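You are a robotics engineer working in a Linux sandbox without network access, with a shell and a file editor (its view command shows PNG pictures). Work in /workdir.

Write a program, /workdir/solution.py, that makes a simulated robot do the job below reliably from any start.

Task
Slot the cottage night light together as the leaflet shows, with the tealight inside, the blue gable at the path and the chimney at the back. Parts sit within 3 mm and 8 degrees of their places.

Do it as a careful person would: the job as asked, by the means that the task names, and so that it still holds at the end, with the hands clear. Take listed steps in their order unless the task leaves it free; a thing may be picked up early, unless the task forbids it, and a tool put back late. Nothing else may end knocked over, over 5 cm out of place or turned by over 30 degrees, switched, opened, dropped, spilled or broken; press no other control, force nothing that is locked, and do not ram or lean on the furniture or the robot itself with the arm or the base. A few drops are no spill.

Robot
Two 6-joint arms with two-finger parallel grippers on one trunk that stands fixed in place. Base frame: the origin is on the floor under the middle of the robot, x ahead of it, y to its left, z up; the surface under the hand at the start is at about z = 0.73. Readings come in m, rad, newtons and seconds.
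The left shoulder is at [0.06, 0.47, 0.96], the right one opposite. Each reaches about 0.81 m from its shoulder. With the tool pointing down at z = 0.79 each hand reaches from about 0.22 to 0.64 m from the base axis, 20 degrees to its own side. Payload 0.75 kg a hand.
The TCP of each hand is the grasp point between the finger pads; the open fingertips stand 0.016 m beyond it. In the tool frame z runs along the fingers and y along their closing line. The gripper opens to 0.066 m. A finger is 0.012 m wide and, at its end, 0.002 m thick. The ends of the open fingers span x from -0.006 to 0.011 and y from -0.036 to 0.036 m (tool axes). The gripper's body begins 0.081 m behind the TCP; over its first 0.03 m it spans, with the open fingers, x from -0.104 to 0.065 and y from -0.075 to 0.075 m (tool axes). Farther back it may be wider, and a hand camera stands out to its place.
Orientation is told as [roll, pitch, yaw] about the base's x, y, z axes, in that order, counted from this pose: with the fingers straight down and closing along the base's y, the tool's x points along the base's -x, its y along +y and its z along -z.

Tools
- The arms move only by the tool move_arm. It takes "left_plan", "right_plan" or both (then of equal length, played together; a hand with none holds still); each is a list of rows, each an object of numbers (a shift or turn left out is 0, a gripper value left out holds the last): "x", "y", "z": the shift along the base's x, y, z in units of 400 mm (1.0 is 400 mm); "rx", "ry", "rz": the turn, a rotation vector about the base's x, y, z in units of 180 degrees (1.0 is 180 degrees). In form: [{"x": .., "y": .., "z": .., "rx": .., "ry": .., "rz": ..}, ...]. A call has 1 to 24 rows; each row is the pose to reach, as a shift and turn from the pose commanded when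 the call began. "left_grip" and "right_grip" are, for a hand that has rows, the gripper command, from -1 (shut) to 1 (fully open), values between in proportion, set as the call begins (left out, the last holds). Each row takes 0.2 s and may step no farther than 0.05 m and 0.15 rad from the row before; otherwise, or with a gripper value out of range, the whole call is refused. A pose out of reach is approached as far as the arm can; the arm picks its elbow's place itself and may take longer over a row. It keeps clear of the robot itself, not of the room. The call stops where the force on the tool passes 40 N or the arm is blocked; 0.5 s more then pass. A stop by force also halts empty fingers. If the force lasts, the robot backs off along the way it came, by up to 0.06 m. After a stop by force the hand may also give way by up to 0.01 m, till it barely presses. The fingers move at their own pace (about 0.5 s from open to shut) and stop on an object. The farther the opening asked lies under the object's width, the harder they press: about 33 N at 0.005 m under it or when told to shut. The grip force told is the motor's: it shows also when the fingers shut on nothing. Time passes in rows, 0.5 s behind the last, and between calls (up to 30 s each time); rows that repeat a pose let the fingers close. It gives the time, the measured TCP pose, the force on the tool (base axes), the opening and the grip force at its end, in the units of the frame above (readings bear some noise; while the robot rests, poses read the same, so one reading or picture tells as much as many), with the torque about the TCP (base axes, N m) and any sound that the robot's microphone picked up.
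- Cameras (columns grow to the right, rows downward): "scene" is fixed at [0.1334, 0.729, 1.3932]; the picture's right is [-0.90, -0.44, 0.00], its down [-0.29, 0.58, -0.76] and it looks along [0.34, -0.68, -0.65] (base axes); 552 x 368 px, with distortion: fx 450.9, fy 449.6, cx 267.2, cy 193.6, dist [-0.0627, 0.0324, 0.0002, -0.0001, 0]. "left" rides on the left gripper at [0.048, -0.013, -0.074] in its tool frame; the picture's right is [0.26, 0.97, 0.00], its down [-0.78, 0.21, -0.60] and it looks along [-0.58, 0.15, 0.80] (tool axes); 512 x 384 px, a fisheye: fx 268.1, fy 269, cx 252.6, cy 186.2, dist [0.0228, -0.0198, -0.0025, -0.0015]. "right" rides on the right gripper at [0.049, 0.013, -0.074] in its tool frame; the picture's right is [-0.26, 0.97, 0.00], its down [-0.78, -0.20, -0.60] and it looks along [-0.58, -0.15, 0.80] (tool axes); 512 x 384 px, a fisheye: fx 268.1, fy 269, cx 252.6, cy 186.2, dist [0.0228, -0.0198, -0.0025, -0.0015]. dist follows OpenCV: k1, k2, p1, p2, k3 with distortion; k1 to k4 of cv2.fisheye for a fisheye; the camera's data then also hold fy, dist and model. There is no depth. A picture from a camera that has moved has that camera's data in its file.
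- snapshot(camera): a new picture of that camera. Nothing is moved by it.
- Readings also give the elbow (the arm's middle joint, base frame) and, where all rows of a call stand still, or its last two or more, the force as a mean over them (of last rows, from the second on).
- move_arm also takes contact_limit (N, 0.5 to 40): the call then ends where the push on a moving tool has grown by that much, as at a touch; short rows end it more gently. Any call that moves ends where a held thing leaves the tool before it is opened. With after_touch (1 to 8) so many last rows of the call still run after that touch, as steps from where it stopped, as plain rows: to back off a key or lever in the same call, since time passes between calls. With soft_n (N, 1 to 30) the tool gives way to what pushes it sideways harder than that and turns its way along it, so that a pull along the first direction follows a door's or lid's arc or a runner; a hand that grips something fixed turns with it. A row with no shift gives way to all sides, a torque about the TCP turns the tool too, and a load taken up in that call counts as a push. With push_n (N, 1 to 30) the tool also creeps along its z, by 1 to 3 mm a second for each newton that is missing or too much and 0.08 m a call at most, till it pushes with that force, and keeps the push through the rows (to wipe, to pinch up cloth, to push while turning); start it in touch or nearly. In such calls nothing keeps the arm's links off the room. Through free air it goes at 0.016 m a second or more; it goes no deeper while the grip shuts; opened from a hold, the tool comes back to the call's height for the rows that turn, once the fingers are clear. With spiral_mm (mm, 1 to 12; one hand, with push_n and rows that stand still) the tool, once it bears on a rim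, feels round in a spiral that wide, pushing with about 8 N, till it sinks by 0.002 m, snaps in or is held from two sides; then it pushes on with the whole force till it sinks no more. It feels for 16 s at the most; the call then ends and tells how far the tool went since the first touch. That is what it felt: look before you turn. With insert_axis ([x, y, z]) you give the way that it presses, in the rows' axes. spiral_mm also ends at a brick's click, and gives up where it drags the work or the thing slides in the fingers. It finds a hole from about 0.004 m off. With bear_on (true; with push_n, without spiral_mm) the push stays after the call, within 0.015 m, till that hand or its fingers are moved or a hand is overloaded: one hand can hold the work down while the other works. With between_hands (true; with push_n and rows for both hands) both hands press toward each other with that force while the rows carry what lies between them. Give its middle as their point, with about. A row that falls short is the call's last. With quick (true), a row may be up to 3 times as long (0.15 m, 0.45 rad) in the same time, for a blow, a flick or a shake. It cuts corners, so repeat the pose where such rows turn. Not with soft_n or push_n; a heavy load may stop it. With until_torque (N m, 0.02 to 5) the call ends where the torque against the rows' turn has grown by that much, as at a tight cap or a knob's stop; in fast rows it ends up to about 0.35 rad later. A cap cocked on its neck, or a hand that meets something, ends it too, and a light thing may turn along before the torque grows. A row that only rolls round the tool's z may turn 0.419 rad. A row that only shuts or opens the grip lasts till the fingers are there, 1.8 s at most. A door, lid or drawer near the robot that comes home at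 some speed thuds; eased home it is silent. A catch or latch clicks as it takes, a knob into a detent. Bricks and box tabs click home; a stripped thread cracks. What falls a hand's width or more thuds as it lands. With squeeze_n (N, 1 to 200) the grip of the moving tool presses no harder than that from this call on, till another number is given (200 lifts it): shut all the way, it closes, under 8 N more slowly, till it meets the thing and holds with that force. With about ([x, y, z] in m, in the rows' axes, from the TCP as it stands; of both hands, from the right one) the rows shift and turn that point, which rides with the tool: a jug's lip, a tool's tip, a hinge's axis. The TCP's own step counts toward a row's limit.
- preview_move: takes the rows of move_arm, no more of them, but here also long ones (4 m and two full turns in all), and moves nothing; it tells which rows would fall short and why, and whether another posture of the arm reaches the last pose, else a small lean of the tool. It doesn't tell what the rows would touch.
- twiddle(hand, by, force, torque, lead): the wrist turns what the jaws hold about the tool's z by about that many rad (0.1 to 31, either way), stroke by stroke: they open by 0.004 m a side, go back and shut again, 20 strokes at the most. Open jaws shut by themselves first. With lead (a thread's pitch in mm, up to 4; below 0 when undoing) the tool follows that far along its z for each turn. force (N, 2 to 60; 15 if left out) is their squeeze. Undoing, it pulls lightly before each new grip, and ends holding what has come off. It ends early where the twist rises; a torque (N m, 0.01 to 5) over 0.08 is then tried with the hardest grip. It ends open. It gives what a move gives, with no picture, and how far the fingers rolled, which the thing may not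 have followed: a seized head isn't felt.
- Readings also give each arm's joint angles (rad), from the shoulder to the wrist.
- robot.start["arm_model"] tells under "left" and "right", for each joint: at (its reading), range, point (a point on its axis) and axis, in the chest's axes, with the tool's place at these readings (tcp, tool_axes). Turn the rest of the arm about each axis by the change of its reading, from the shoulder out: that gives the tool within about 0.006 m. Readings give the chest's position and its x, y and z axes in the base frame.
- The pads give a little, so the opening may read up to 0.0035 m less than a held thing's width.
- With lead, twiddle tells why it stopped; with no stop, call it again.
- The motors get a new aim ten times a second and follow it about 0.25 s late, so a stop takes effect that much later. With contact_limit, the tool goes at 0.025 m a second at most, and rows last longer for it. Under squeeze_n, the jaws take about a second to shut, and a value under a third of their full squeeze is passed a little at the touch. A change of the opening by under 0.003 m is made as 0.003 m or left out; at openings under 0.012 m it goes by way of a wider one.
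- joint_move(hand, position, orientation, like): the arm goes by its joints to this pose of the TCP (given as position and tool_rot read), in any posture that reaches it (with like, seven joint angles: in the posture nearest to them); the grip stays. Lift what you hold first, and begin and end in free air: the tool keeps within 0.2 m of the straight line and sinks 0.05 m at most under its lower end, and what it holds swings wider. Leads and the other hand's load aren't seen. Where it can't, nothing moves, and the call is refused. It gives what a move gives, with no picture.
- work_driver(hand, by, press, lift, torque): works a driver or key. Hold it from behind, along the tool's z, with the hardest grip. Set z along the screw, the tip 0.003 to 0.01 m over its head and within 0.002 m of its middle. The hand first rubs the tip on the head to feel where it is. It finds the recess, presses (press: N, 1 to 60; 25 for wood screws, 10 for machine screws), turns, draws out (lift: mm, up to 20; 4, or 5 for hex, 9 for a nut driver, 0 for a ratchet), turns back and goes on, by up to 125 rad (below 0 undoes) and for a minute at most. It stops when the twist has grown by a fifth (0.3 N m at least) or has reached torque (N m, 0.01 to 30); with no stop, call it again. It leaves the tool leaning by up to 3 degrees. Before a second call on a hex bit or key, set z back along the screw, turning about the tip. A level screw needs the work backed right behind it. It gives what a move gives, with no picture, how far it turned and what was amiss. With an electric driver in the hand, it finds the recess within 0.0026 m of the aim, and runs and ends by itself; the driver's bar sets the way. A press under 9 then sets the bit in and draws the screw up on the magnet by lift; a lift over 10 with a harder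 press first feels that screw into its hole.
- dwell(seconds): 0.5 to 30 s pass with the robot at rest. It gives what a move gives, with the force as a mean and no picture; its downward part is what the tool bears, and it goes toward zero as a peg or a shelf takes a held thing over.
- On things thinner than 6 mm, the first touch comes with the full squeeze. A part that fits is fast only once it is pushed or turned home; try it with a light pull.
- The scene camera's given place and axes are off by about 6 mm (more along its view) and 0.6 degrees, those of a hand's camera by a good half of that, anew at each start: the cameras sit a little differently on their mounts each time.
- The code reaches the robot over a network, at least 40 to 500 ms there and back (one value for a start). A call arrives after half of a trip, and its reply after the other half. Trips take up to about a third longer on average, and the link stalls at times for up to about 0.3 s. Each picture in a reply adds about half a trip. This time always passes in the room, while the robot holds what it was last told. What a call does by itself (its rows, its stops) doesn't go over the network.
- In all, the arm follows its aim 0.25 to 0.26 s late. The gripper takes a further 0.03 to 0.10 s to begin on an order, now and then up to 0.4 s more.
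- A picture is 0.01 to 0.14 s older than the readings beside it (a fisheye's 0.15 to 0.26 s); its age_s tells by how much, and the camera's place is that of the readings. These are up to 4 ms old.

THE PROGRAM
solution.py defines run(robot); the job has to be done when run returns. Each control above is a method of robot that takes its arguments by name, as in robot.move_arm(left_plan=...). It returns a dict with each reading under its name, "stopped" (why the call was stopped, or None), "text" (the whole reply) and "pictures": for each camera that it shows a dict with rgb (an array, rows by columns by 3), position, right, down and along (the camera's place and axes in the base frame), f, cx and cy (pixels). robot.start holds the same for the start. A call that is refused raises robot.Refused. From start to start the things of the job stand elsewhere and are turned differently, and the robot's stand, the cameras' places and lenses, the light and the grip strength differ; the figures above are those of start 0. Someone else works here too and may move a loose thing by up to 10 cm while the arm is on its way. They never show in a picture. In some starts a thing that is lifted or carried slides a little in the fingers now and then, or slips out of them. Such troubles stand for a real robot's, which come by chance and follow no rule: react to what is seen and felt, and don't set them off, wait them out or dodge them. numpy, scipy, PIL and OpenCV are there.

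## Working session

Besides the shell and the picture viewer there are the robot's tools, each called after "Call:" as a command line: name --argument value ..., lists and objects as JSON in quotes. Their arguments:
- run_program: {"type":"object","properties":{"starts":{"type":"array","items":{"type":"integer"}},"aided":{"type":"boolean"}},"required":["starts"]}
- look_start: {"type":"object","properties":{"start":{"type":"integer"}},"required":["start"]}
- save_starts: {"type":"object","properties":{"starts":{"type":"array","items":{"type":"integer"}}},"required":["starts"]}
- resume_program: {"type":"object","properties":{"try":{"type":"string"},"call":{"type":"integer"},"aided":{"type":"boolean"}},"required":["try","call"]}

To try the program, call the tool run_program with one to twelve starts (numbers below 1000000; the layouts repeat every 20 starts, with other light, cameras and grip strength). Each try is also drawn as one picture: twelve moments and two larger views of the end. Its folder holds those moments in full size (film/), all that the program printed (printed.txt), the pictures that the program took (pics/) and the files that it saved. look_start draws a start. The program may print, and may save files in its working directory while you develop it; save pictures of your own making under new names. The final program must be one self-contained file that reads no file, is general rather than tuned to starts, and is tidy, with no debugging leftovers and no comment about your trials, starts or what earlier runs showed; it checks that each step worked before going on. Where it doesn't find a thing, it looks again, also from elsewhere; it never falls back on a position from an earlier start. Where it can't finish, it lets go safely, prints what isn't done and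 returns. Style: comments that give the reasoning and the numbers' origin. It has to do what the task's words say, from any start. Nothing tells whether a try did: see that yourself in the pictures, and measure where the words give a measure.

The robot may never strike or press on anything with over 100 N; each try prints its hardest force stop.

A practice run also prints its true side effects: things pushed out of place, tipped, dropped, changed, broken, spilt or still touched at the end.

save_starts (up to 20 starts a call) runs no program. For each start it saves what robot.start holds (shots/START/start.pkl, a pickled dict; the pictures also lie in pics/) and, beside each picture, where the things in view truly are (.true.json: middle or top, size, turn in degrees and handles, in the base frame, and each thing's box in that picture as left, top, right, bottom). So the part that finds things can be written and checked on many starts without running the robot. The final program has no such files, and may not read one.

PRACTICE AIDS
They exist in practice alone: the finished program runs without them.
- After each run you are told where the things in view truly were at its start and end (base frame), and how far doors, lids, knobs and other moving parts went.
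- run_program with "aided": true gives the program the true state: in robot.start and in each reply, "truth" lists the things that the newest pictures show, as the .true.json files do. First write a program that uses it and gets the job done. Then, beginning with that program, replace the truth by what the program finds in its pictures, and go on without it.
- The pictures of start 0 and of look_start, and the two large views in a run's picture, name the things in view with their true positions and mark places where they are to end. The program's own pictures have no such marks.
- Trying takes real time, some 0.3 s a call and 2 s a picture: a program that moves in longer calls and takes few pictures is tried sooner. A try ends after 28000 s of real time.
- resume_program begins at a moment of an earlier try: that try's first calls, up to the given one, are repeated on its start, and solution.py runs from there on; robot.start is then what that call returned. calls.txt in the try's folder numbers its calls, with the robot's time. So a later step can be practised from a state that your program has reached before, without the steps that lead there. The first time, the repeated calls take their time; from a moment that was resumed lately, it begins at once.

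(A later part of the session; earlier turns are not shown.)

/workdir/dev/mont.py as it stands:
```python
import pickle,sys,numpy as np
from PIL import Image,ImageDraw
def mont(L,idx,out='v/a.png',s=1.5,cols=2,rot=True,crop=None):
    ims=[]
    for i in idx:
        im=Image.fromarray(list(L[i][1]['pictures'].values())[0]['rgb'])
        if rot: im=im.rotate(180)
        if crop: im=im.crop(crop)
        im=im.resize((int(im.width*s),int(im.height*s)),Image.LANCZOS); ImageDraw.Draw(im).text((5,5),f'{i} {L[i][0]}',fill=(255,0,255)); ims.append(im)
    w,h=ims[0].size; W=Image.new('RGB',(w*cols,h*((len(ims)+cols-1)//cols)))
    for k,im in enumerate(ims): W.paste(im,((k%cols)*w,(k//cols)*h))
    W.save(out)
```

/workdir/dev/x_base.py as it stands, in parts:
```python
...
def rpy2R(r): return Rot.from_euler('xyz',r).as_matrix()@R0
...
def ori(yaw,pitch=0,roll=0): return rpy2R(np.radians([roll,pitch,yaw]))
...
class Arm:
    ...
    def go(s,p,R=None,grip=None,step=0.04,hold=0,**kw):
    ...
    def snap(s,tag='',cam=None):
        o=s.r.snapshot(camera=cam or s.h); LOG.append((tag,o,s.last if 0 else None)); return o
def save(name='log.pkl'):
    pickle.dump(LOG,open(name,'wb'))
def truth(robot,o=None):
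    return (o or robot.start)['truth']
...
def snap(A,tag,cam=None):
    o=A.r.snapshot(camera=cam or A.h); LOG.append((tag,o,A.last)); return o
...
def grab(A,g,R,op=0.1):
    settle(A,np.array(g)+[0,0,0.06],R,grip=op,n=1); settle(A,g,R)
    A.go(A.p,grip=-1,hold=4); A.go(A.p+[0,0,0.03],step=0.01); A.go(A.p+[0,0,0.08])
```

```bash
cd /workdir; cat > dev/kin.py <<'EOF'
import numpy as np
from scipy.spatial.transform import Rotation as Rot
def rv(v): return Rot.from_rotvec(v).as_matrix()
class Kin:
    def __init__(s,start,h):
        m=start['arm_model'][h]; k=[0,1,3,4,5,6]
        s.at=np.array(m['at'])[k]; s.pt=np.array(m['point'])[k]+[0,0,0.96]; s.ax=np.array(m['axis'])[k]; s.ax/=np.linalg.norm(s.ax,axis=1)[:,None]
        s.tcp=np.array(m['tcp'])+[0,0,0.96]; u,_,v=np.linalg.svd(np.array(m['tool_axes']).T); s.R=u@v
    def fk(s,q):
        R=np.eye(3);t=np.zeros(3);A=[];P=[]
        for i in range(6):
            A.append(R@s.ax[i]);P.append(R@s.pt[i]+t)
            Q=rv(s.ax[i]*(q[i]-s.at[i])); t=t+R@(s.pt[i]-Q@s.pt[i]); R=R@Q
        p=R@s.tcp+t; A=np.array(A)
        return p,R@s.R,np.vstack([np.cross(A,p-np.array(P)).T,A.T])
    def ik(s,p,R,q):
        q=np.array(q,float)
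        for i in range(20):
            a,b,J=s.fk(q); e=np.r_[p-a,Rot.from_matrix(R@b.T).as_rotvec()]
            q+=np.linalg.solve(J.T@J+1e-8*np.eye(6),J.T@e)
        return q
EOF
python3 -c "import matplotlib; print(matplotlib.__version__)"; python3 - <<'EOF'
import sys; sys.path.insert(0,'/workdir/dev')
from kin import *; from x_base import rpy2R; import pickle
L=pickle.load(open('/workdir/runs/005_start0/log.pkl','rb')); st=pickle.load(open('/workdir/shots/0/start.pkl','rb'))
K=Kin(st,'right'); np.set_printoptions(linewidth=200,suppress=True,precision=1)
print([(i,l[0]) for i,l in enumerate(L) if l[0]!='step'])
q0=None
for t,o,c in L:
    if t!='step': continue
    q=np.array(o['right_joint angles'])[[0,1,3,4,5,6]]
    qm=K.ik(np.array(o['right_position']),rpy2R(o['right_tool_rot']),q); qc=K.ik(*c,q)
    if q0 is None: q0=q
    print(' '.join('%5.0f/%5.1f'%(a,b) for a,b in zip((qc-q0)*1e3,(qm-qc)*1e3)), ((q-qm)*1e3).round(0))
EOF
```

```text
[(0, 'base'), (1, 'base'), (2, 'base'), (3, 'base'), (4, 'base'), (5, 'base'), (6, 'dropped'), (7, 'door gable'), (8, 'door gable'), (9, 'door gable'), (10, 'dropped'), (11, 'side wall panel'), (12, 'side wall panel'), (13, 'side wall panel'), (14, 'dropped'), (15, 'tabbed tree half'), (16, 'tabbed tree half'), (17, 'tabbed tree half'), (18, 'dropped'), (19, 'picket fence'), (20, 'picket fence'), (21, 'picket fence')]
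    1/ -1.4    12/-12.3   -22/ 20.2   -10/  8.6    11/-10.2     8/ -6.4 [ 1.  0.  2.  1. -1. -1.]
   -2/ -1.1    17/-14.6   -30/ 24.7   -10/  8.6    15/-12.4     5/ -6.0 [-1. -0. -2.  1.  0. -2.]
   -5/ -1.7    21/-12.2   -39/ 19.7   -10/  8.7    19/ -7.7     2/ -6.6 [-0.  0.  2.  1. -2. -2.]
   -8/ -2.5    26/-12.0   -47/ 20.1   -10/ 10.8    23/ -8.4    -1/ -8.2 [-0.  0. -1. -1. -0.  1.]
  -11/ -1.8    30/-13.2   -56/ 22.3   -10/ 10.8    26/ -9.4    -4/ -7.5 [ 1.  1.  0. -1. -1. -0.]
  -14/ -2.0    35/-10.0   -64/ 18.2   -10/ 10.8    30/ -8.5    -7/ -7.6 [-0. -0. -1. -1.  1.  0.]
  -17/ -1.0    40/-11.3   -73/ 20.4   -10/ 10.8    34/ -9.2   -10/ -6.6 [-0. -1. -2. -1. -1. -1.]
  -19/ -0.9    45/-10.4   -82/ 16.6   -10/ 10.7    38/ -8.3   -13/ -6.4 [-1.  1. -1. -1.  1. -0.]
  -17/ -4.0    40/ -5.6   -73/  7.8   -10/ 10.7    34/ -4.3   -10/ -9.5 [-0.  1. -1. -1.  1. -2.]
  -14/ -7.2    35/ -0.0   -64/  2.2   -10/ 10.8    30/ -0.3    -7/-12.8 [-0. -0.  1. -1. -2.  1.]
  -11/ -8.6    30/  5.2   -56/  0.5   -10/ 11.9    26/ -0.9    -4/-14.7 [ 1. -1.  1. -2. -2.  2.]
   -8/ -6.5    26/  9.5   -47/ -0.1   -10/ 11.0    23/  1.3    -1/-12.2 [ 1. -0.  2. -1. -1. -1.]
   -5/ -8.6    21/ 12.9   -39/  0.4   -10/ 11.1    19/ -1.4     2/-14.4 [-0. -1.  0. -1. -0.  1.]
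   -2/ -8.2    17/ 16.7   -30/  3.0   -10/ 10.2    15/ -2.8     5/-13.8 [-0. -0. -2. -0.  2.  1.]
    1/ -8.4    12/ 20.6   -22/  0.6   -10/ 10.3    11/ -2.4     8/-14.0 [ 1.  0. -1. -0.  1. -0.]
    4/ -8.4     8/ 20.1   -14/  4.1   -10/ 10.5     8/ -3.5    10/-14.1 [-0.  0. -0. -1.  1.  1.]
    1/ -5.5    12/ 15.5   -22/ 12.2   -10/ 10.5    11/ -6.9     8/-11.2 [-0.  0. -0. -1.  1.  1.]
   -2/ -2.2    17/ 10.5   -30/ 17.2   -10/ 10.5    15/ -7.0     5/ -7.9 [-0.  1. -1. -1.  1.  0.]
   -5/ -2.3    21/  6.2   -39/ 18.1   -10/ 11.3    19/ -8.6     2/ -8.3 [ 0.  1. -1. -1. -0. -0.]
   -8/ -2.1    26/  1.8   -47/ 20.3   -10/ 11.2    23/ -8.3    -1/ -8.0 [ 1.  0.  1. -1. -0.  1.]
  -11/ -2.6    30/ -2.0   -56/ 18.2   -10/ 11.0    26/ -9.4    -4/ -8.3 [-1. -0.  1. -1. -0.  0.]
  -14/ -3.0    35/ -7.4   -64/ 17.5   -10/ 10.8    30/ -8.3    -7/ -8.6 [ 1.  0. -1. -1.  1.  0.]
  -17/ -1.8    40/-11.1   -73/ 20.7   -10/ 10.8    34/ -9.7   -10/ -7.4 [ 0. -1.  0. -1. -1.  0.]
  -19/ -4.0    45/-11.4   -82/ 19.9   -10/ 11.8    38/-10.6   -13/-10.0 [ 0. -0. -0. -2.  0.  1.]
  -17/ -6.6    50/-12.3   -91/ 21.5   -10/ 11.8    42/-11.4   -10/-12.6 [ 0.  2. -2.  0. -0.  0.]
  -14/ -8.7    55/-11.2  -100/ 19.9   -10/ 11.8    47/ -8.8    -7/-14.5 [-0.  0.  0.  0. -1.  1.]
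  -11/ -8.2    60/-10.3  -110/ 20.3   -10/ 11.8    51/-10.2    -4/-14.0 [ 1. -1.  0.  0. -1.  2.]
   -9/ -7.1    65/-10.4  -119/ 17.8   -10/ 11.7    55/ -7.6    -2/-12.8 [-0. -1.  0.  0. -1.  1.]
   -6/ -6.8    70/-10.3  -129/ 19.4   -10/ 11.7    60/ -9.3     1/-12.5 [ 1.  1. -2.  0. -0.  2.]
   -3/ -7.7    76/-10.7  -139/ 18.3   -10/ 10.6    64/ -7.9     3/-11.0 [-1. -0.  0.  1. -0. -2.]
   -1/ -7.8    81/-10.6  -148/ 19.2   -10/ 10.6    69/-10.9     6/-11.0 [-0.  2. -2.  1.  1. -2.]
    2/ -6.8    86/-13.0  -158/ 20.6   -10/ 10.5    73/ -9.9     9/-12.0 [ 0.  1. -1.  1.  0.  0.]
   -1/ -4.3    81/ -4.0  -148/  5.7   -10/ 10.6    69/ -2.0     6/ -7.4 [ 0. -0.  2.  1. -3. -2.]
   -3/ -1.5    76/  1.0  -139/  2.1   -10/ 10.7    64/ -1.4     3/ -4.7 [-0.  0.  1.  1. -2. -2.]
   -6/ -2.0    70/  5.4  -129/  5.0   -10/ 11.9    60/ -3.7     1/ -7.7 [ 1. -1. -1.  0.  1. -0.]
   -9/ -0.5    65/ 10.0  -119/  3.7   -10/ 11.0    55/ -1.9    -2/ -5.9 [ 0. -0. -1.  1.  0. -0.]
  -11/ -2.7    60/ 16.4  -110/  0.9   -10/ 12.2    51/  0.5    -4/ -8.5 [ 0. -1.  1. -0. -2.  1.]
  -14/ -1.0    55/ 20.0  -100/  3.0   -10/ 12.2    47/ -2.2    -7/ -6.9 [-1.  0.  0. -0.  0.  0.]
  -17/ -1.6    50/ 20.4   -91/  2.3   -10/ 12.2    42/  0.1   -10/ -7.5 [ 0. -0. -0. -0. -1.  0.]
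  -19/ -1.8    45/ 20.3   -82/  3.4   -10/ 12.2    38/ -0.8   -13/ -7.8 [ 0. -0.  2. -0. -2. -1.]
  -17/ -4.1    50/ 13.6   -91/ 15.0   -10/ 11.1    42/ -7.7   -10/ -9.7 [-0.  2. -0.  1.  0. -1.]
  -14/ -6.5    55/  8.5  -100/ 21.8   -10/ 11.1    47/ -9.4    -7/-12.1 [-0. -0.  0.  1. -0.  0.]
  -11/ -8.3    60/  3.1  -110/ 20.1   -10/ 11.0    51/ -9.4    -4/-11.8 [ 1. -0. -0.  1.  0. -1.]
   -9/ -6.6    65/ -0.3  -119/ 13.8   -10/ 10.9    55/ -4.7    -2/-12.0 [-1. -2.  2.  1. -2. -0.]
   -6/ -8.3    70/ -6.5  -129/ 18.5   -10/ 10.7    60/ -9.2     1/-11.7 [ 0.  1.  0.  1. -1. -1.]
   -3/ -7.3    76/-10.5  -139/ 19.1   -10/ 10.6    64/ -8.8     3/-10.6 [-0. -0. -0.  1.  1. -1.]
   -1/ -6.6    81/-10.6  -148/ 19.6   -10/ 10.6    69/-11.3     6/ -9.8 [ 0.  2. -2.  1.  1. -3.]
    2/ -7.4    86/-12.2  -158/ 22.9   -10/ 10.5    73/-13.1     9/-10.5 [ 1. -0. -0.  1.  1. -1.]
    2/ -6.9    84/ -9.5  -161/ 20.0   -10/ 10.6    78/-10.8     9/-10.0 [ 0.  1. -0.  1.  1. -2.]
    2/ -6.9    81/ -6.1  -163/ 19.4   -10/ 10.7    83/ -9.6     9/-10.0 [ 0. -0.  1.  1. -1. -2.]
    2/ -7.0    79/ -3.6  -166/ 21.1   -10/ 10.9    88/ -8.8     9/-11.1 [ 0. -0.  1.  1. -1. -1.]
    2/ -6.9    77/ -1.3  -168/ 22.2   -10/ 10.9    93/-11.2     9/-11.0 [ 0. -0.  0.  1.  0. -1.]
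    2/ -6.9    74/  0.9  -171/ 18.0   -10/ 10.8    98/-10.2     9/-10.9 [ 0. -0. -2.  1.  1. -1.]
    2/ -7.6    72/  4.2  -173/ 16.5   -10/ 11.9   103/-11.1     9/-12.9 [ 1. -1. -0.  0. -0.  1.]
    2/ -7.1    69/  6.9  -176/ 14.8   -10/ 10.9   108/ -8.0     9/-12.0 [ 0. -1.  1.  1. -1.  0.]
    2/ -7.1    67/  8.4  -179/ 17.9   -10/ 11.0   113/ -9.6     9/-12.0 [ 0. -1.  1.  1. -1.  0.]
    2/ -7.4    69/  5.7  -176/ 13.8   -10/ 12.0   108/ -4.9     9/-10.6 [ 1. -0.  0. -0. -0. -1.]
    2/ -7.1    72/  3.9  -173/  9.6   -10/ 11.9   103/ -2.9     9/-10.3 [ 0. -1.  2.  0. -2. -1.]
    2/ -6.7    74/  0.8  -171/  8.3   -10/ 10.7    98/ -4.5     9/ -9.6 [ 0.  0.  0.  1.  0. -2.]
    2/ -7.0    77/ -1.5  -168/  6.7   -10/ 11.6    93/ -5.5     9/-10.2 [ 0.  0. -0.  0.  1. -1.]
    2/ -7.2    79/ -3.8  -166/  6.4   -10/ 12.6    88/ -4.9     9/-10.8 [ 0. -0.  1. -1.  1. -1.]
    2/ -7.1    81/ -5.1  -163/  3.5   -10/ 12.5    83/ -1.7     9/-10.7 [ 0. -1.  3. -1. -3. -1.]
    2/ -6.9    84/ -9.6  -161/  5.1   -10/ 12.4    78/ -2.9     9/-10.5 [ 0.  1. -1. -0.  2. -1.]
    2/ -6.9    86/-11.5  -158/  9.3   -10/ 12.4    73/ -5.2     9/-10.6 [ 0.  0. -1. -1. -0. -1.]
    2/ -6.9    84/ -9.2  -161/ 12.9   -10/ 12.5    78/-11.0     9/-10.6 [ 0.  0. -0. -1.  1. -1.]
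    2/ -7.0    81/ -6.7  -163/ 15.9   -10/ 12.6    83/-11.6     9/-11.7 [ 0.  0. -3. -1.  1.  0.]
    2/ -6.5    79/ -2.9  -166/ 16.7   -10/ 11.7    88/-10.1     9/ -9.9 [-0. -1. -1.  0. -0. -2.]
    2/ -6.5    77/  0.1  -168/ 16.8   -10/ 11.9    93/ -8.2     9/-10.9 [-0. -2.  0.  0. -1. -1.]
    2/ -6.3    74/  1.7  -171/ 15.6   -10/ 11.9    98/ -8.6     9/-10.6 [-0.  1. -2.  0.  1. -1.]
    2/ -6.2    72/  4.2  -173/ 13.7   -10/ 10.9   103/ -6.2     9/ -9.1 [-1.  1. -0.  1. -1. -3.]
    2/ -6.0    69/  5.3  -176/ 17.2   -10/ 10.9   108/-10.9     9/-11.9 [-1.  2. -3.  1.  2.  0.]
    2/ -5.6    67/  8.9  -179/ 15.9   -10/ 11.0   113/ -8.2     9/-10.5 [-1.  1. -1.  1. -0. -1.]Traceback (most recent call last):
  File "<string>", line 1, in <module>
    import matplotlib; print(matplotlib.__version__)
    ^^^^^^^^^^^^^^^^^
ModuleNotFoundError: No module named 'matplotlib'
```

```bash
cd /workdir; cat > dev/geo.py <<'EOF'
import numpy as np, cv2
from scipy.spatial.transform import Rotation as Rot
from scipy.optimize import least_squares
def T_of(R,p):
    T=np.eye(4);T[:3,:3]=R;T[:3,3]=p;return T
def inv(T): return T_of(T[:3,:3].T,-T[:3,:3].T@T[:3,3])
def ex(x): return T_of(Rot.from_rotvec(x[3:]).as_matrix(),x[:3])
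def ap(T,P): return np.asarray(P)@T[:3,:3].T+T[:3,3]
def camT(c):
    u,_,v=np.linalg.svd(np.c_[c['right'],c['down'],c['along']]); return T_of(u@v,c['position'])
def proj(c,P):
    r=np.hypot(P[...,0],P[...,1])+1e-12; t=np.arctan2(r,P[...,2]); k=c['dist']; t2=t*t
    d=t*(1+t2*(k[0]+t2*(k[1]+t2*(k[2]+t2*k[3]))))/r
    return np.stack([c['f']*d*P[...,0]+c['cx'],c['fy']*d*P[...,1]+c['cy']],-1)
def rays(c,uv):
    uv=np.asarray(uv,float);x=(uv[...,0]-c['cx'])/c['f'];y=(uv[...,1]-c['cy'])/c['fy'];d=np.hypot(x,y)+1e-12;t=d.copy();k=c['dist']
    for i in range(8):
        t2=t*t;t=d/(1+t2*(k[0]+t2*(k[1]+t2*(k[2]+t2*k[3]))))
    return np.stack([np.sin(t)*x/d,np.sin(t)*y/d,np.cos(t)],-1)
def rectify(c,T,xr,yr,res,z=0):
    # T: plane frame -> camera frame
    X,Y=np.meshgrid(np.arange(xr[0],xr[1],res),np.arange(yr[1],yr[0],-res))
    uv=proj(c,ap(T,np.stack([X,Y,X*0+z],-1))).astype(np.float32)
    return cv2.remap(c['rgb'],uv[...,0],uv[...,1],cv2.INTER_CUBIC)
def grid(im,xr,yr,res,step=0.01):
    im=im.copy()
    for x in np.arange(np.ceil(xr[0]/step),xr[1]/step):
        u=int(round((x*step-xr[0])/res)); ov=im.copy(); cv2.line(ov,(u,0),(u,im.shape[0]),(0,255,255),1); im=cv2.addWeighted(im,.7,ov,.3,0); cv2.putText(im,'%d'%round(x*step*1e3),(u+1,10),0,0.35,(255,0,255),1)
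    for y in np.arange(np.ceil(yr[0]/step),yr[1]/step):
        u=int(round((yr[1]-y*step)/res)); ov=im.copy(); cv2.line(ov,(0,u),(im.shape[1],u),(0,255,255),1); im=cv2.addWeighted(im,.7,ov,.3,0); cv2.putText(im,'%d'%round(y*step*1e3),(1,u-1),0,0.35,(255,0,255),1)
    return im
def pic(l): return list(l[1]['pictures'].values())[0]
def sv(name,im): cv2.imwrite(name,im[...,::-1])
EOF
python3 -c "
import sys; sys.path.insert(0,'dev')
from mont import *
L=pickle.load(open('runs/005_start0/log.pkl','rb'))
mont(L,[0,1,2,3,4,5,7,9,11,15,17,19],s=0.9,cols=4,rot=False)
"; grep skip runs/005_start0/printed.txt; grep name runs/005_start0/printed.txt
```

```text
skip base 0 0 [ 0.46092714 -0.02088089  0.90014288]
skip base -45 0 [ 0.47082966 -0.00758878  0.86211907]
skip base -90 0 [4.76099256e-01 3.10719217e-04 8.62119067e-01]
skip base 0 -10 [ 0.46632172 -0.01391563  0.83201177]
skip base -45 -10 [ 0.48607114 -0.0122763   0.79218264]
skip base 0 0 [4.60927137e-01 8.80892565e-04 9.00142881e-01]
skip base 45 0 [ 0.47082966 -0.01241122  0.86211907]
skip base 90 0 [ 0.47609926 -0.02031072  0.86211907]
{'name': 'door gable', 'centre': [0.41, 0.092, 0.747], 'size': [0.092, 0.004, 0.097], 'yaw': -82.0, 'tilt': 73, 'foot_top_z': [0.727, 0.767]}
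{'name': 'side wall panel', 'centre': [0.314, 0.045, 0.732], 'size': [0.088, 0.004, 0.052], 'yaw': -85.0, 'tilt': 90, 'foot_top_z': [0.73, 0.734]}
{'name': 'tabbed tree half', 'centre': [0.496, 0.173, 0.732], 'size': [0.048, 0.004, 0.069], 'yaw': -70.0, 'tilt': 90, 'foot_top_z': [0.73, 0.734]}
{'name': 'picket fence', 'centre': [0.333, 0.144, 0.738], 'size': [0.059, 0.004, 0.038], 'yaw': -82.0, 'tilt': 90, 'foot_top_z': [0.73, 0.746]}
```

View /workdir/v/a.png

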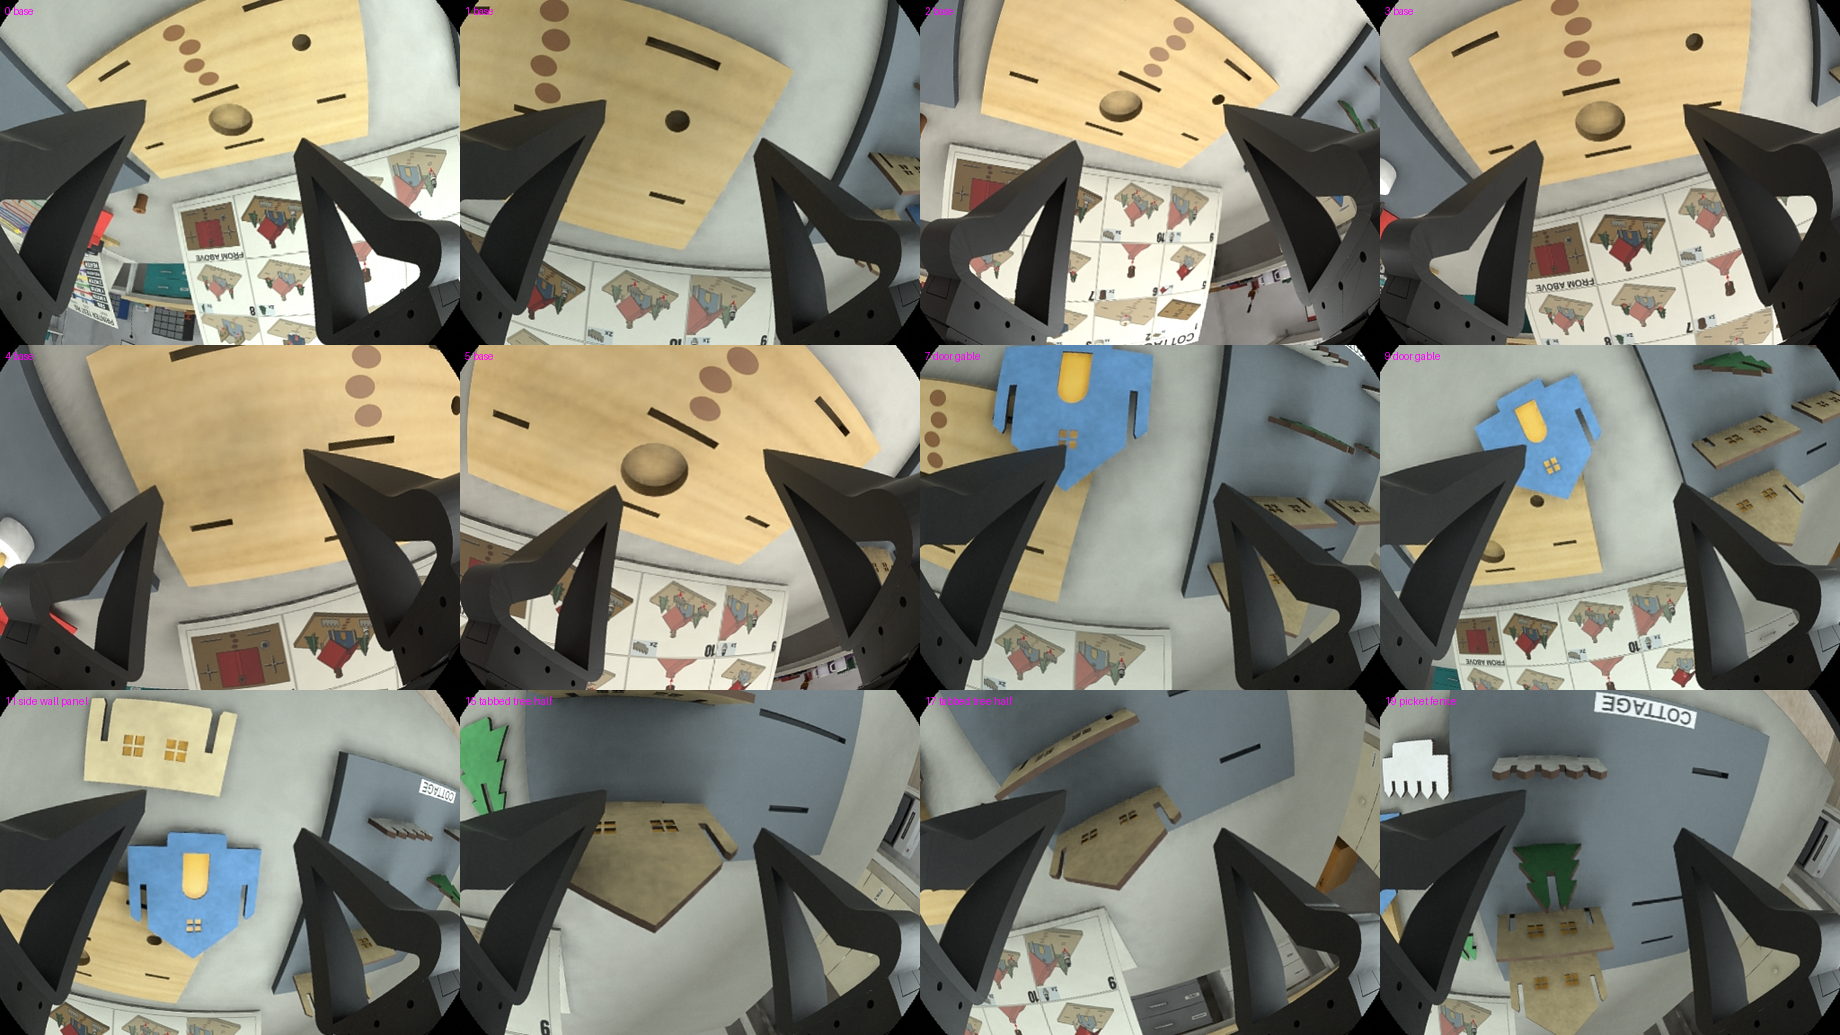

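```bash
cd /workdir; cat > dev/m1.py <<'EOF'
import sys; sys.path.insert(0,'/workdir/dev')
from geo import *; import pickle
L=pickle.load(open('/workdir/runs/005_start0/log.pkl','rb'))
TB=T_of(Rot.from_euler('z',-95,degrees=True).as_matrix(),[0.483,-0.01,0.746])
c0=pickle.load(open('/workdir/runs/003_start0/log.pkl','rb')); c=pic(c0[1])
# corners clicked in the picture turned by 180 deg, at twice the size
uv=np.array([[545,360],[426,603],[888,738]])/2; uv=np.array([511,383])-(uv-0.25)
Pw=np.array([[-.12,.08,0],[-.12,-.08,0],[.12,-.08,0]])
T0=inv(camT(c))@TB
print(proj(c,ap(T0,Pw)),uv)
r=least_squares(lambda x:np.r_[(proj(c,ap(T0@ex(x),Pw))-uv).ravel(),x*3],np.zeros(6)); print(r.x)
xr,yr=(-.13,.13),(-.09,.09)
a=grid(rectify(c,T0@ex(r.x),xr,yr,0.00025),xr,yr,0.00025)
sv('/workdir/v/a.png',a)
EOF
python3 dev/m1.py
```

```text
[[256.0547378  207.73613868]
 [314.68669248  86.02373532]
 [ 80.61186901  20.738579  ]] [[238.75 203.25]
 [298.25  81.75]
 [ 67.25  14.25]]
[ 0.01873376 -0.00175957  0.00094067 -0.00734163 -0.02435828 -0.03514359]
```

View /workdir/v/a.png

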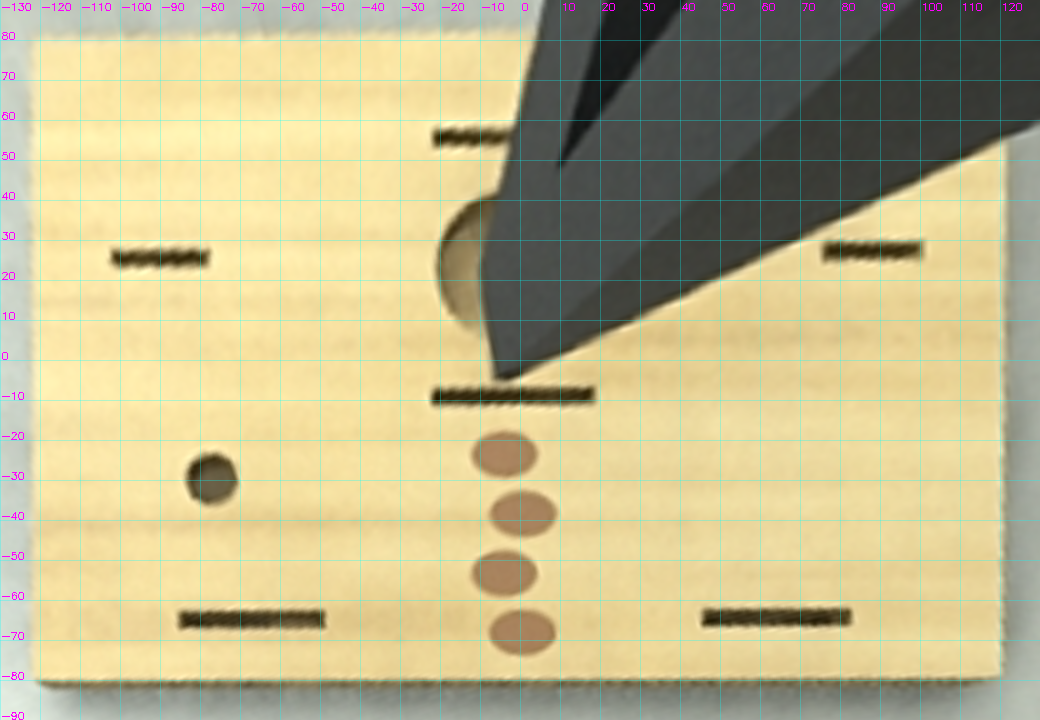

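```bash
cd /workdir
python3 - <<'EOF'
import sys; sys.path.insert(0,'/workdir/dev')
from geo import *; import pickle,json
from PIL import Image
W=Image.new('RGB',(1640,4*308))
for k,s in enumerate([1,3,4,6,9,12,14,17]):
    for j,h in enumerate(('left','right')):
        W.paste(Image.open(f'/workdir/shots/{s}/pics/000_{h}.png').resize((410,308)),((k%2*2+j)*410,k//2*308))
W.save('/workdir/v/a.png')
# boards
for s in range(20):
    th={}
    for c in ['scene','left','right']:
        for t in json.load(open(f'/workdir/shots/{s}/pics/000_{c}.true.json'))['things']: th[(t['name'],tuple(t['centre']))]=t
    g=[t for t in th.values() if t['name']=='door gable'][0]; R=Rot.from_euler('z',g['yaw'],degrees=True)
    wb=np.array(g['centre'])-R.apply([-0.06,0.096,0])
    p=[t for t in th.values() if t['name']=='pointed tree half']; p=min(p,key=lambda t:t['centre'][0]); R2=Rot.from_euler('z',p['yaw'],degrees=True)
    rb=np.array(p['centre'])-R2.apply([0.075,0.03,0])
    print(s,wb[:2].round(3),g['yaw'],rb[:2].round(3),p['yaw'],'gap %.3f'%(wb[1]-rb[1]-.24),[ (t['name'],t['centre'][:2]) for t in th.values() if 'board' in t['name']], set(t['name'] for t in th.values())-{'cottage base','door gable','side wall panel','tabbed tree half','picket fence','window gable','pointed tree half','battery tealight','cottage roof','chimney pot','snowman figure','roof board','wall board'})
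EOF
```

```text
0 [0.395 0.309] -78.0 [ 0.414 -0.284] -91.0 gap 0.354 [('roof board', [0.415, -0.284])] set()
1 [0.458 0.307] -90.0 [ 0.443 -0.277] -89.0 gap 0.344 [('roof board', [0.443, -0.277])] set()
2 [0.474 0.318] -85.0 [ 0.426 -0.328] -80.0 gap 0.406 [('wall board', [0.473, 0.318])] set()
3 [0.383 0.259] -92.0 [ 0.38  -0.328] -94.0 gap 0.347 [('roof board', [0.38, -0.328])] set()
4 [0.424 0.355] -88.0 [ 0.402 -0.223] -95.0 gap 0.337 [('wall board', [0.423, 0.355])] set()
5 [0.379 0.314] -88.0 [ 0.366 -0.276] -88.0 gap 0.350 [('wall board', [0.379, 0.313])] set()
6 [0.462 0.306] -96.0 [ 0.465 -0.29 ] -90.0 gap 0.356 [('wall board', [0.462, 0.306])] set()
7 [0.424 0.404] -90.0 [ 0.408 -0.205] -94.0 gap 0.369 [('roof board', [0.408, -0.205])] set()
8 [0.46  0.308] -89.0 [ 0.445 -0.299] -87.0 gap 0.367 [('roof board', [0.445, -0.299])] set()
9 [0.391 0.365] -103.0 [ 0.415 -0.24 ] -90.0 gap 0.365 [('wall board', [0.39, 0.365])] set()
10 [0.393 0.263] -96.0 [ 0.409 -0.338] -97.0 gap 0.361 [('roof board', [0.409, -0.338])] set()
11 [0.403 0.416] -85.0 [ 0.426 -0.195] -90.0 gap 0.371 [('wall board', [0.402, 0.416])] set()
12 [0.38  0.354] -84.0 [ 0.415 -0.24 ] -90.0 gap 0.354 [('roof board', [0.415, -0.24])] set()
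13 [0.453 0.308] -93.0 [ 0.443 -0.324] -96.0 gap 0.392 [('wall board', [0.451, 0.309])] set()
14 [0.391 0.365] -89.0 [ 0.391 -0.256] -87.0 gap 0.381 [('wall board', [0.39, 0.366])] set()
15 [0.443 0.3  ] -87.0 [ 0.465 -0.29 ] -90.0 gap 0.350 [('wall board', [0.442, 0.3])] set()
16 [0.466 0.359] -84.0 [ 0.462 -0.251] -98.0 gap 0.370 [('wall board', [0.466, 0.359])] set()
17 [0.374 0.268] -88.0 [ 0.376 -0.364] -89.0 gap 0.391 [('roof board', [0.376, -0.364])] set()
18 [0.443 0.313] -91.0 [ 0.481 -0.286] -90.0 gap 0.359 [('roof board', [0.481, -0.287]), ('wall board', [0.441, 0.313])] set()
19 [0.406 0.367] -94.0 [ 0.415 -0.24 ] -90.0 gap 0.367 [('wall board', [0.405, 0.367])] set()
```

View /workdir/v/a.png

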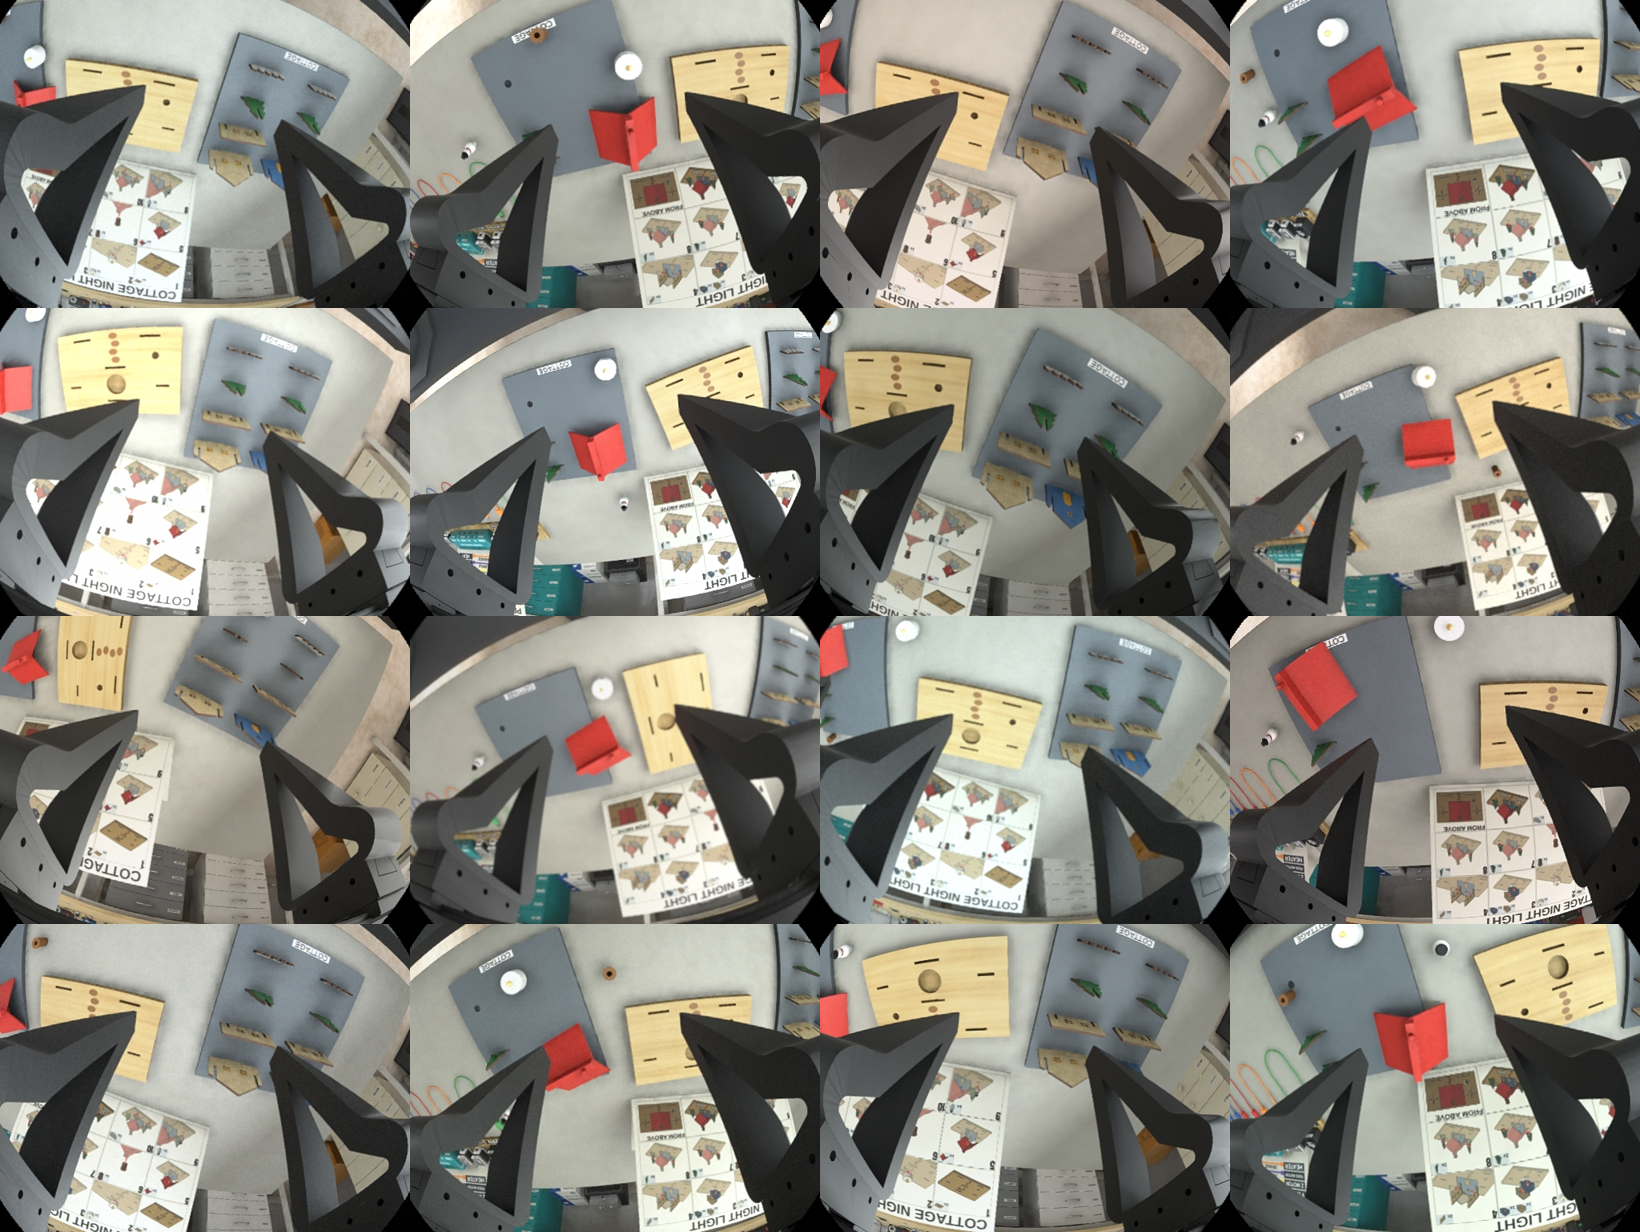

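```bash
cd /workdir; cat dev/x_base.py > solution.py; cat >> solution.py <<'EOF'
def run(robot):
    L=Arm(robot,'left'); Rr=Arm(robot,'right')
    T=truth(robot)
    print(robot.preview_move(left_plan=[{'x':0.0}])['text'])
    # finger silhouettes against the plain table, at several openings
    L.go([0.33,0.05,0.84],ori(-150,25)) if 0 else None
    Rr.go([0.38,-0.3,0.95],ori(0))
    L.go([0.40,0.52,0.95],ori(0)); L.go([0.45,0.52,0.80],ori(20,20))
    for g in (1,0.6,0.2,-0.2,-0.6,-1):
        L.go(L.p,grip=g,hold=4); snap(L,'finger')
    L.go([0.40,0.52,0.95],ori(0),grip=1)
    # the left gripper seen by the right camera
    Rr.go([0.33,-0.12,0.90],ori(90,-50))
    for yaw in (0,-45,-90,-135,45,90):
        L.go([0.33,0.12,0.87],ori(yaw),hold=2); Rr.last=L.last; snap(Rr,'hand')
    L.go([0.33,0.12,0.95],ori(0))
    Rr.go([0.36,-0.03,0.90],ori(90,-35))
    n=0
    for t in T:
        if t['name'] in('door gable','window gable','side wall panel','tabbed tree half','picket fence') and (t['centre'][1]>0.33 or t['name']=='window gable'):
            c=np.array(t['centre']); top=t['foot_top_z'][1]; R=ori(t['yaw']+0)
            grab(L,np.r_[c[:2],top+0.002],R)
            z=0.90+t['size'][2]*0.6
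            L.go([0.34,0.2,z],ori(0,0,-10))
            for yaw,dy in ((0,0),(25,0.01),(-25,0.01)):
                L.go([0.345,0.075+dy,z],ori(yaw,0,-10),hold=2); Rr.last=L.last; snap(Rr,t['name'])
            L.go([0.34,0.2,0.95],ori(0)); L.go([0.30,0.55,0.92],ori(0)); L.go([0.30,0.55,0.84],ori(0)); L.go(L.p,grip=0.1,hold=3); L.go([0.32,0.5,0.92])
    # the right hand's parts seen by the left camera
    Rr.go([0.36,-0.25,0.95],ori(0))
    L.go([0.36,0.2,0.95],ori(-60)); L.go([0.36,0.03,0.90],ori(-90,-45))
    for t in T:
        if t['name'] in('cottage roof','chimney pot','snowman figure','battery tealight') or (t['name']=='pointed tree half' and t['centre'][0]<0.47):
            c=np.array(t['centre']); top=t['foot_top_z'][1]; R=ori(t['yaw']+180) if t['name'][0]=='p' else ori(17) if 'roof' in t['name'] else ori(0)
            dz={'cottage roof':-0.008,'chimney pot':0.002,'snowman figure':-0.002,'battery tealight':-0.020,'pointed tree half':-0.002}[t['name']]
            grab(Rr,np.r_[c[:2],top+dz],R,op=0.1 if t['name'][0]=='p' else 1); snap(Rr,'own '+t['name'])
            z=0.92+t['size'][2]*0.5; y=-0.13 if 'roof' in t['name'] else -0.055
            Rr.go([0.34,-0.22,z],ori(0))
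            for yaw,roll in (((0,10),(90,0),(0,45),(45,20)) if 'roof' in t['name'] else ((0,10),(20,30))):
                Rr.go([0.345,y,z],ori(yaw,0,roll),hold=2); L.last=Rr.last; snap(L,t['name'])
            n+=1
            Rr.go([0.34,-0.22,0.95],ori(0)); Rr.go([0.32,-0.2-0.03*n,0.83],ori(0)); Rr.go(Rr.p,grip=1,hold=3); Rr.go([0.34,-0.25,0.93])
    save()
EOF
```

```text
(no output)
```

Call:
run_program --starts '[0]' --aided true

```text
start 0: the program ran to its end; ended at 308 s after 230 calls; force stops 0; side effects: none; picture: runs/006_start0/film.png
truly, at the start (base frame, m): cottage base middle [0.483, -0.01, 0.738], turned -95.0 degrees; door gable middle [0.476, 0.388, 0.783], turned -78.0 degrees; side wall panel middle [0.41, 0.374, 0.76], turned -78.0 degrees; tabbed tree half middle [0.348, 0.36, 0.769], turned -78.0 degrees; picket fence middle [0.288, 0.348, 0.753], turned -78.0 degrees; window gable middle [0.501, 0.27, 0.783], turned -78.0 degrees; side wall panel middle [0.435, 0.256, 0.76], turned -78.0 degrees; tabbed tree half middle [0.373, 0.243, 0.769], turned -78.0 degrees; picket fence middle [0.313, 0.23, 0.753], turned -78.0 degrees; pointed tree half middle [0.443, -0.36, 0.769], turned -91.0 degrees; pointed tree half middle [0.508, -0.361, 0.769], turned -91.0 degrees; battery tealight middle [0.464, -0.259, 0.762], turned -98.0 degrees; cottage roof middle [0.583, -0.396, 0.772], turned -73.0 degrees; chimney pot middle [0.596, -0.224, 0.743], turned 88.0 degrees; snowman figure middle [0.432, -0.471, 0.755], turned -146.0 degrees; roof board middle [0.415, -0.284, 0.736], turned -91.0 degrees
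truly, at the end (base frame, m): cottage base middle [0.483, -0.01, 0.738], turned -95.0 degrees; side wall panel middle [0.434, 0.259, 0.76], turned -77.0 degrees; tabbed tree half middle [0.37, 0.245, 0.769], turned -77.0 degrees; picket fence middle [0.312, 0.232, 0.753], turned -77.0 degrees; pointed tree half middle [0.507, -0.362, 0.769], turned -91.0 degrees; cottage roof middle [0.305, -0.261, 0.78], turned -94.0 degrees; chimney pot middle [0.316, -0.392, 0.751], turned 150.0 degrees; snowman figure middle [0.268, -0.344, 0.749], turned -47.0 degrees; roof board middle [0.414, -0.285, 0.736], turned -91.0 degrees; wall board middle [0.391, 0.311, 0.736], turned -77.0 degrees; cottage night light leaflet middle [0.719, 0.027, 0.863], turned -89.0 degrees; green test lead middle [0.519, -0.54, 0.733]; green lead plug middle [0.619, -0.502, 0.737], turned -90.0 degrees
 t 279.8 cmd [ 0.345  -0.055   0.9335] err mm [ 1.   0.7 -7.8] deg [-0.59  0.52 -0.57] F [7.3, 7.9, -1.9] op 0.0178 None []
right t 281.6 cmd [ 0.34 -0.22  0.95] err mm [ 1.5  3.  -2. ] deg [0.11 0.17 0.17] F [6.9, 6.2, -0.8] op 0.0178 None []
right t 282.9 cmd [ 0.32 -0.32  0.83] err mm [0.9 1.6 8.3] deg [ 0.52 -0.57  0.  ] F [0.6, -0.1, 3.6] op 0.0178 None []
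right t 284.7 cmd [ 0.32 -0.32  0.83] err mm [0.  1.1 6.7] deg [ 0.4  -0.46  0.  ] F [-2.8, -2.1, 0.6] op 0.0661 None []
right t 286.1 cmd [ 0.34 -0.25  0.93] err mm [-1.2 -1.8 -2.2] deg [-0.17  0.4   0.  ] F [-2.6, -2.6, -4.4] op 0.0661 None []
right t 288.1 cmd [ 0.432 -0.471  0.839] err mm [-4.   0.7  4.4] deg [ 0.4   0.4  -0.12] F [-6.0, 0.3, 1.7] op 0.0661 None []
right t 288.9 cmd [ 0.4352 -0.4716  0.8355] err mm [-2.8  0.9  5. ] deg [ 0.72 -0.2  -0.2 ] F [-3.6, 0.3, 2.3] op 0.0661 None []
right t 289.9 cmd [ 0.432 -0.471  0.779] err mm [1.  0.8 7.2] deg [ 0.52 -0.52 -0.11] F [1.4, -0.9, 2.1] op 0.0661 None []
right t 290.7 cmd [ 0.4312 -0.4716  0.7732] err mm [-0.1  1.4  6.2] deg [ 0.87 -0.41  0.14] F [-0.1, -0.4, 4.2] op 0.0661 None []
right t 291.7 cmd [ 0.4319 -0.4723  0.7729] err mm [-1.3  0.8  4.9] deg [ 0.78 -0.3  -0.02] F [-1.9, 0.0, 3.1] op 0.0661 None []
right t 293.6 cmd [ 0.4319 -0.4723  0.7729] err mm [-1.   0.9  4.8] deg [ 0.66 -0.3  -0.08] F [-3.5, 0.2, 2.4] op 0.014 None []
right t 295.0 cmd [ 0.4319 -0.4723  0.8029] err mm [-7.3  1.  -4.5] deg [ 0.67  1.19 -0.09] F [1.3, 0.3, -5.6] op 0.014 None []
right t 296.0 cmd [ 0.4319 -0.4723  0.8829] err mm [-3.9  1.1 -6.3] deg [ 0.67  1.19 -0.09] F [0.4, -0.6, -5.8] op 0.014 None []
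right t 298.1 cmd [ 0.34   -0.22    0.9455] err mm [-0.6 -2.   1.8] deg [ 0.   -0.29  0.17] F [-5.5, -5.6, -1.1] op 0.014 None []
right t 300.1 cmd [ 0.345  -0.055   0.9455] err mm [-0.9 -1.5  0.5] deg [-0.55 -0.29 -0.17] F [-4.8, -7.1, 0.0] op 0.014 None []
right t 302.0 cmd [ 0.345  -0.055   0.9455] err mm [ 2.1  0.1 -7.3] deg [-0.53  0.54 -0.52] F [7.2, 8.0, -1.6] op 0.014 None []
right t 303.7 cmd [ 0.34 -0.22  0.95] err mm [ 0.8  2.3 -1.6] deg [0.06 0.4  0.29] F [6.9, 7.2, -0.5] op 0.014 None []
right t 305.3 cmd [ 0.32 -0.35  0.83] err mm [0.7 2.6 8. ] deg [ 0.52 -0.52 -0.11] F [1.0, 0.4, 3.0] op 0.014 None []
right t 306.9 cmd [ 0.32 -0.35  0.83] err mm [0.6 2.4 6.7] deg [ 0.57 -0.8   0.  ] F [0.9, 1.9, 3.6] op 0.0661 None []
right t 308.3 cmd [ 0.34 -0.25  0.93] err mm [-2.6 -2.2  1.5] deg [ 0.29 -0.29  0.  ] F [-5.3, -4.0, -1.8] op 0.0661 None []
```

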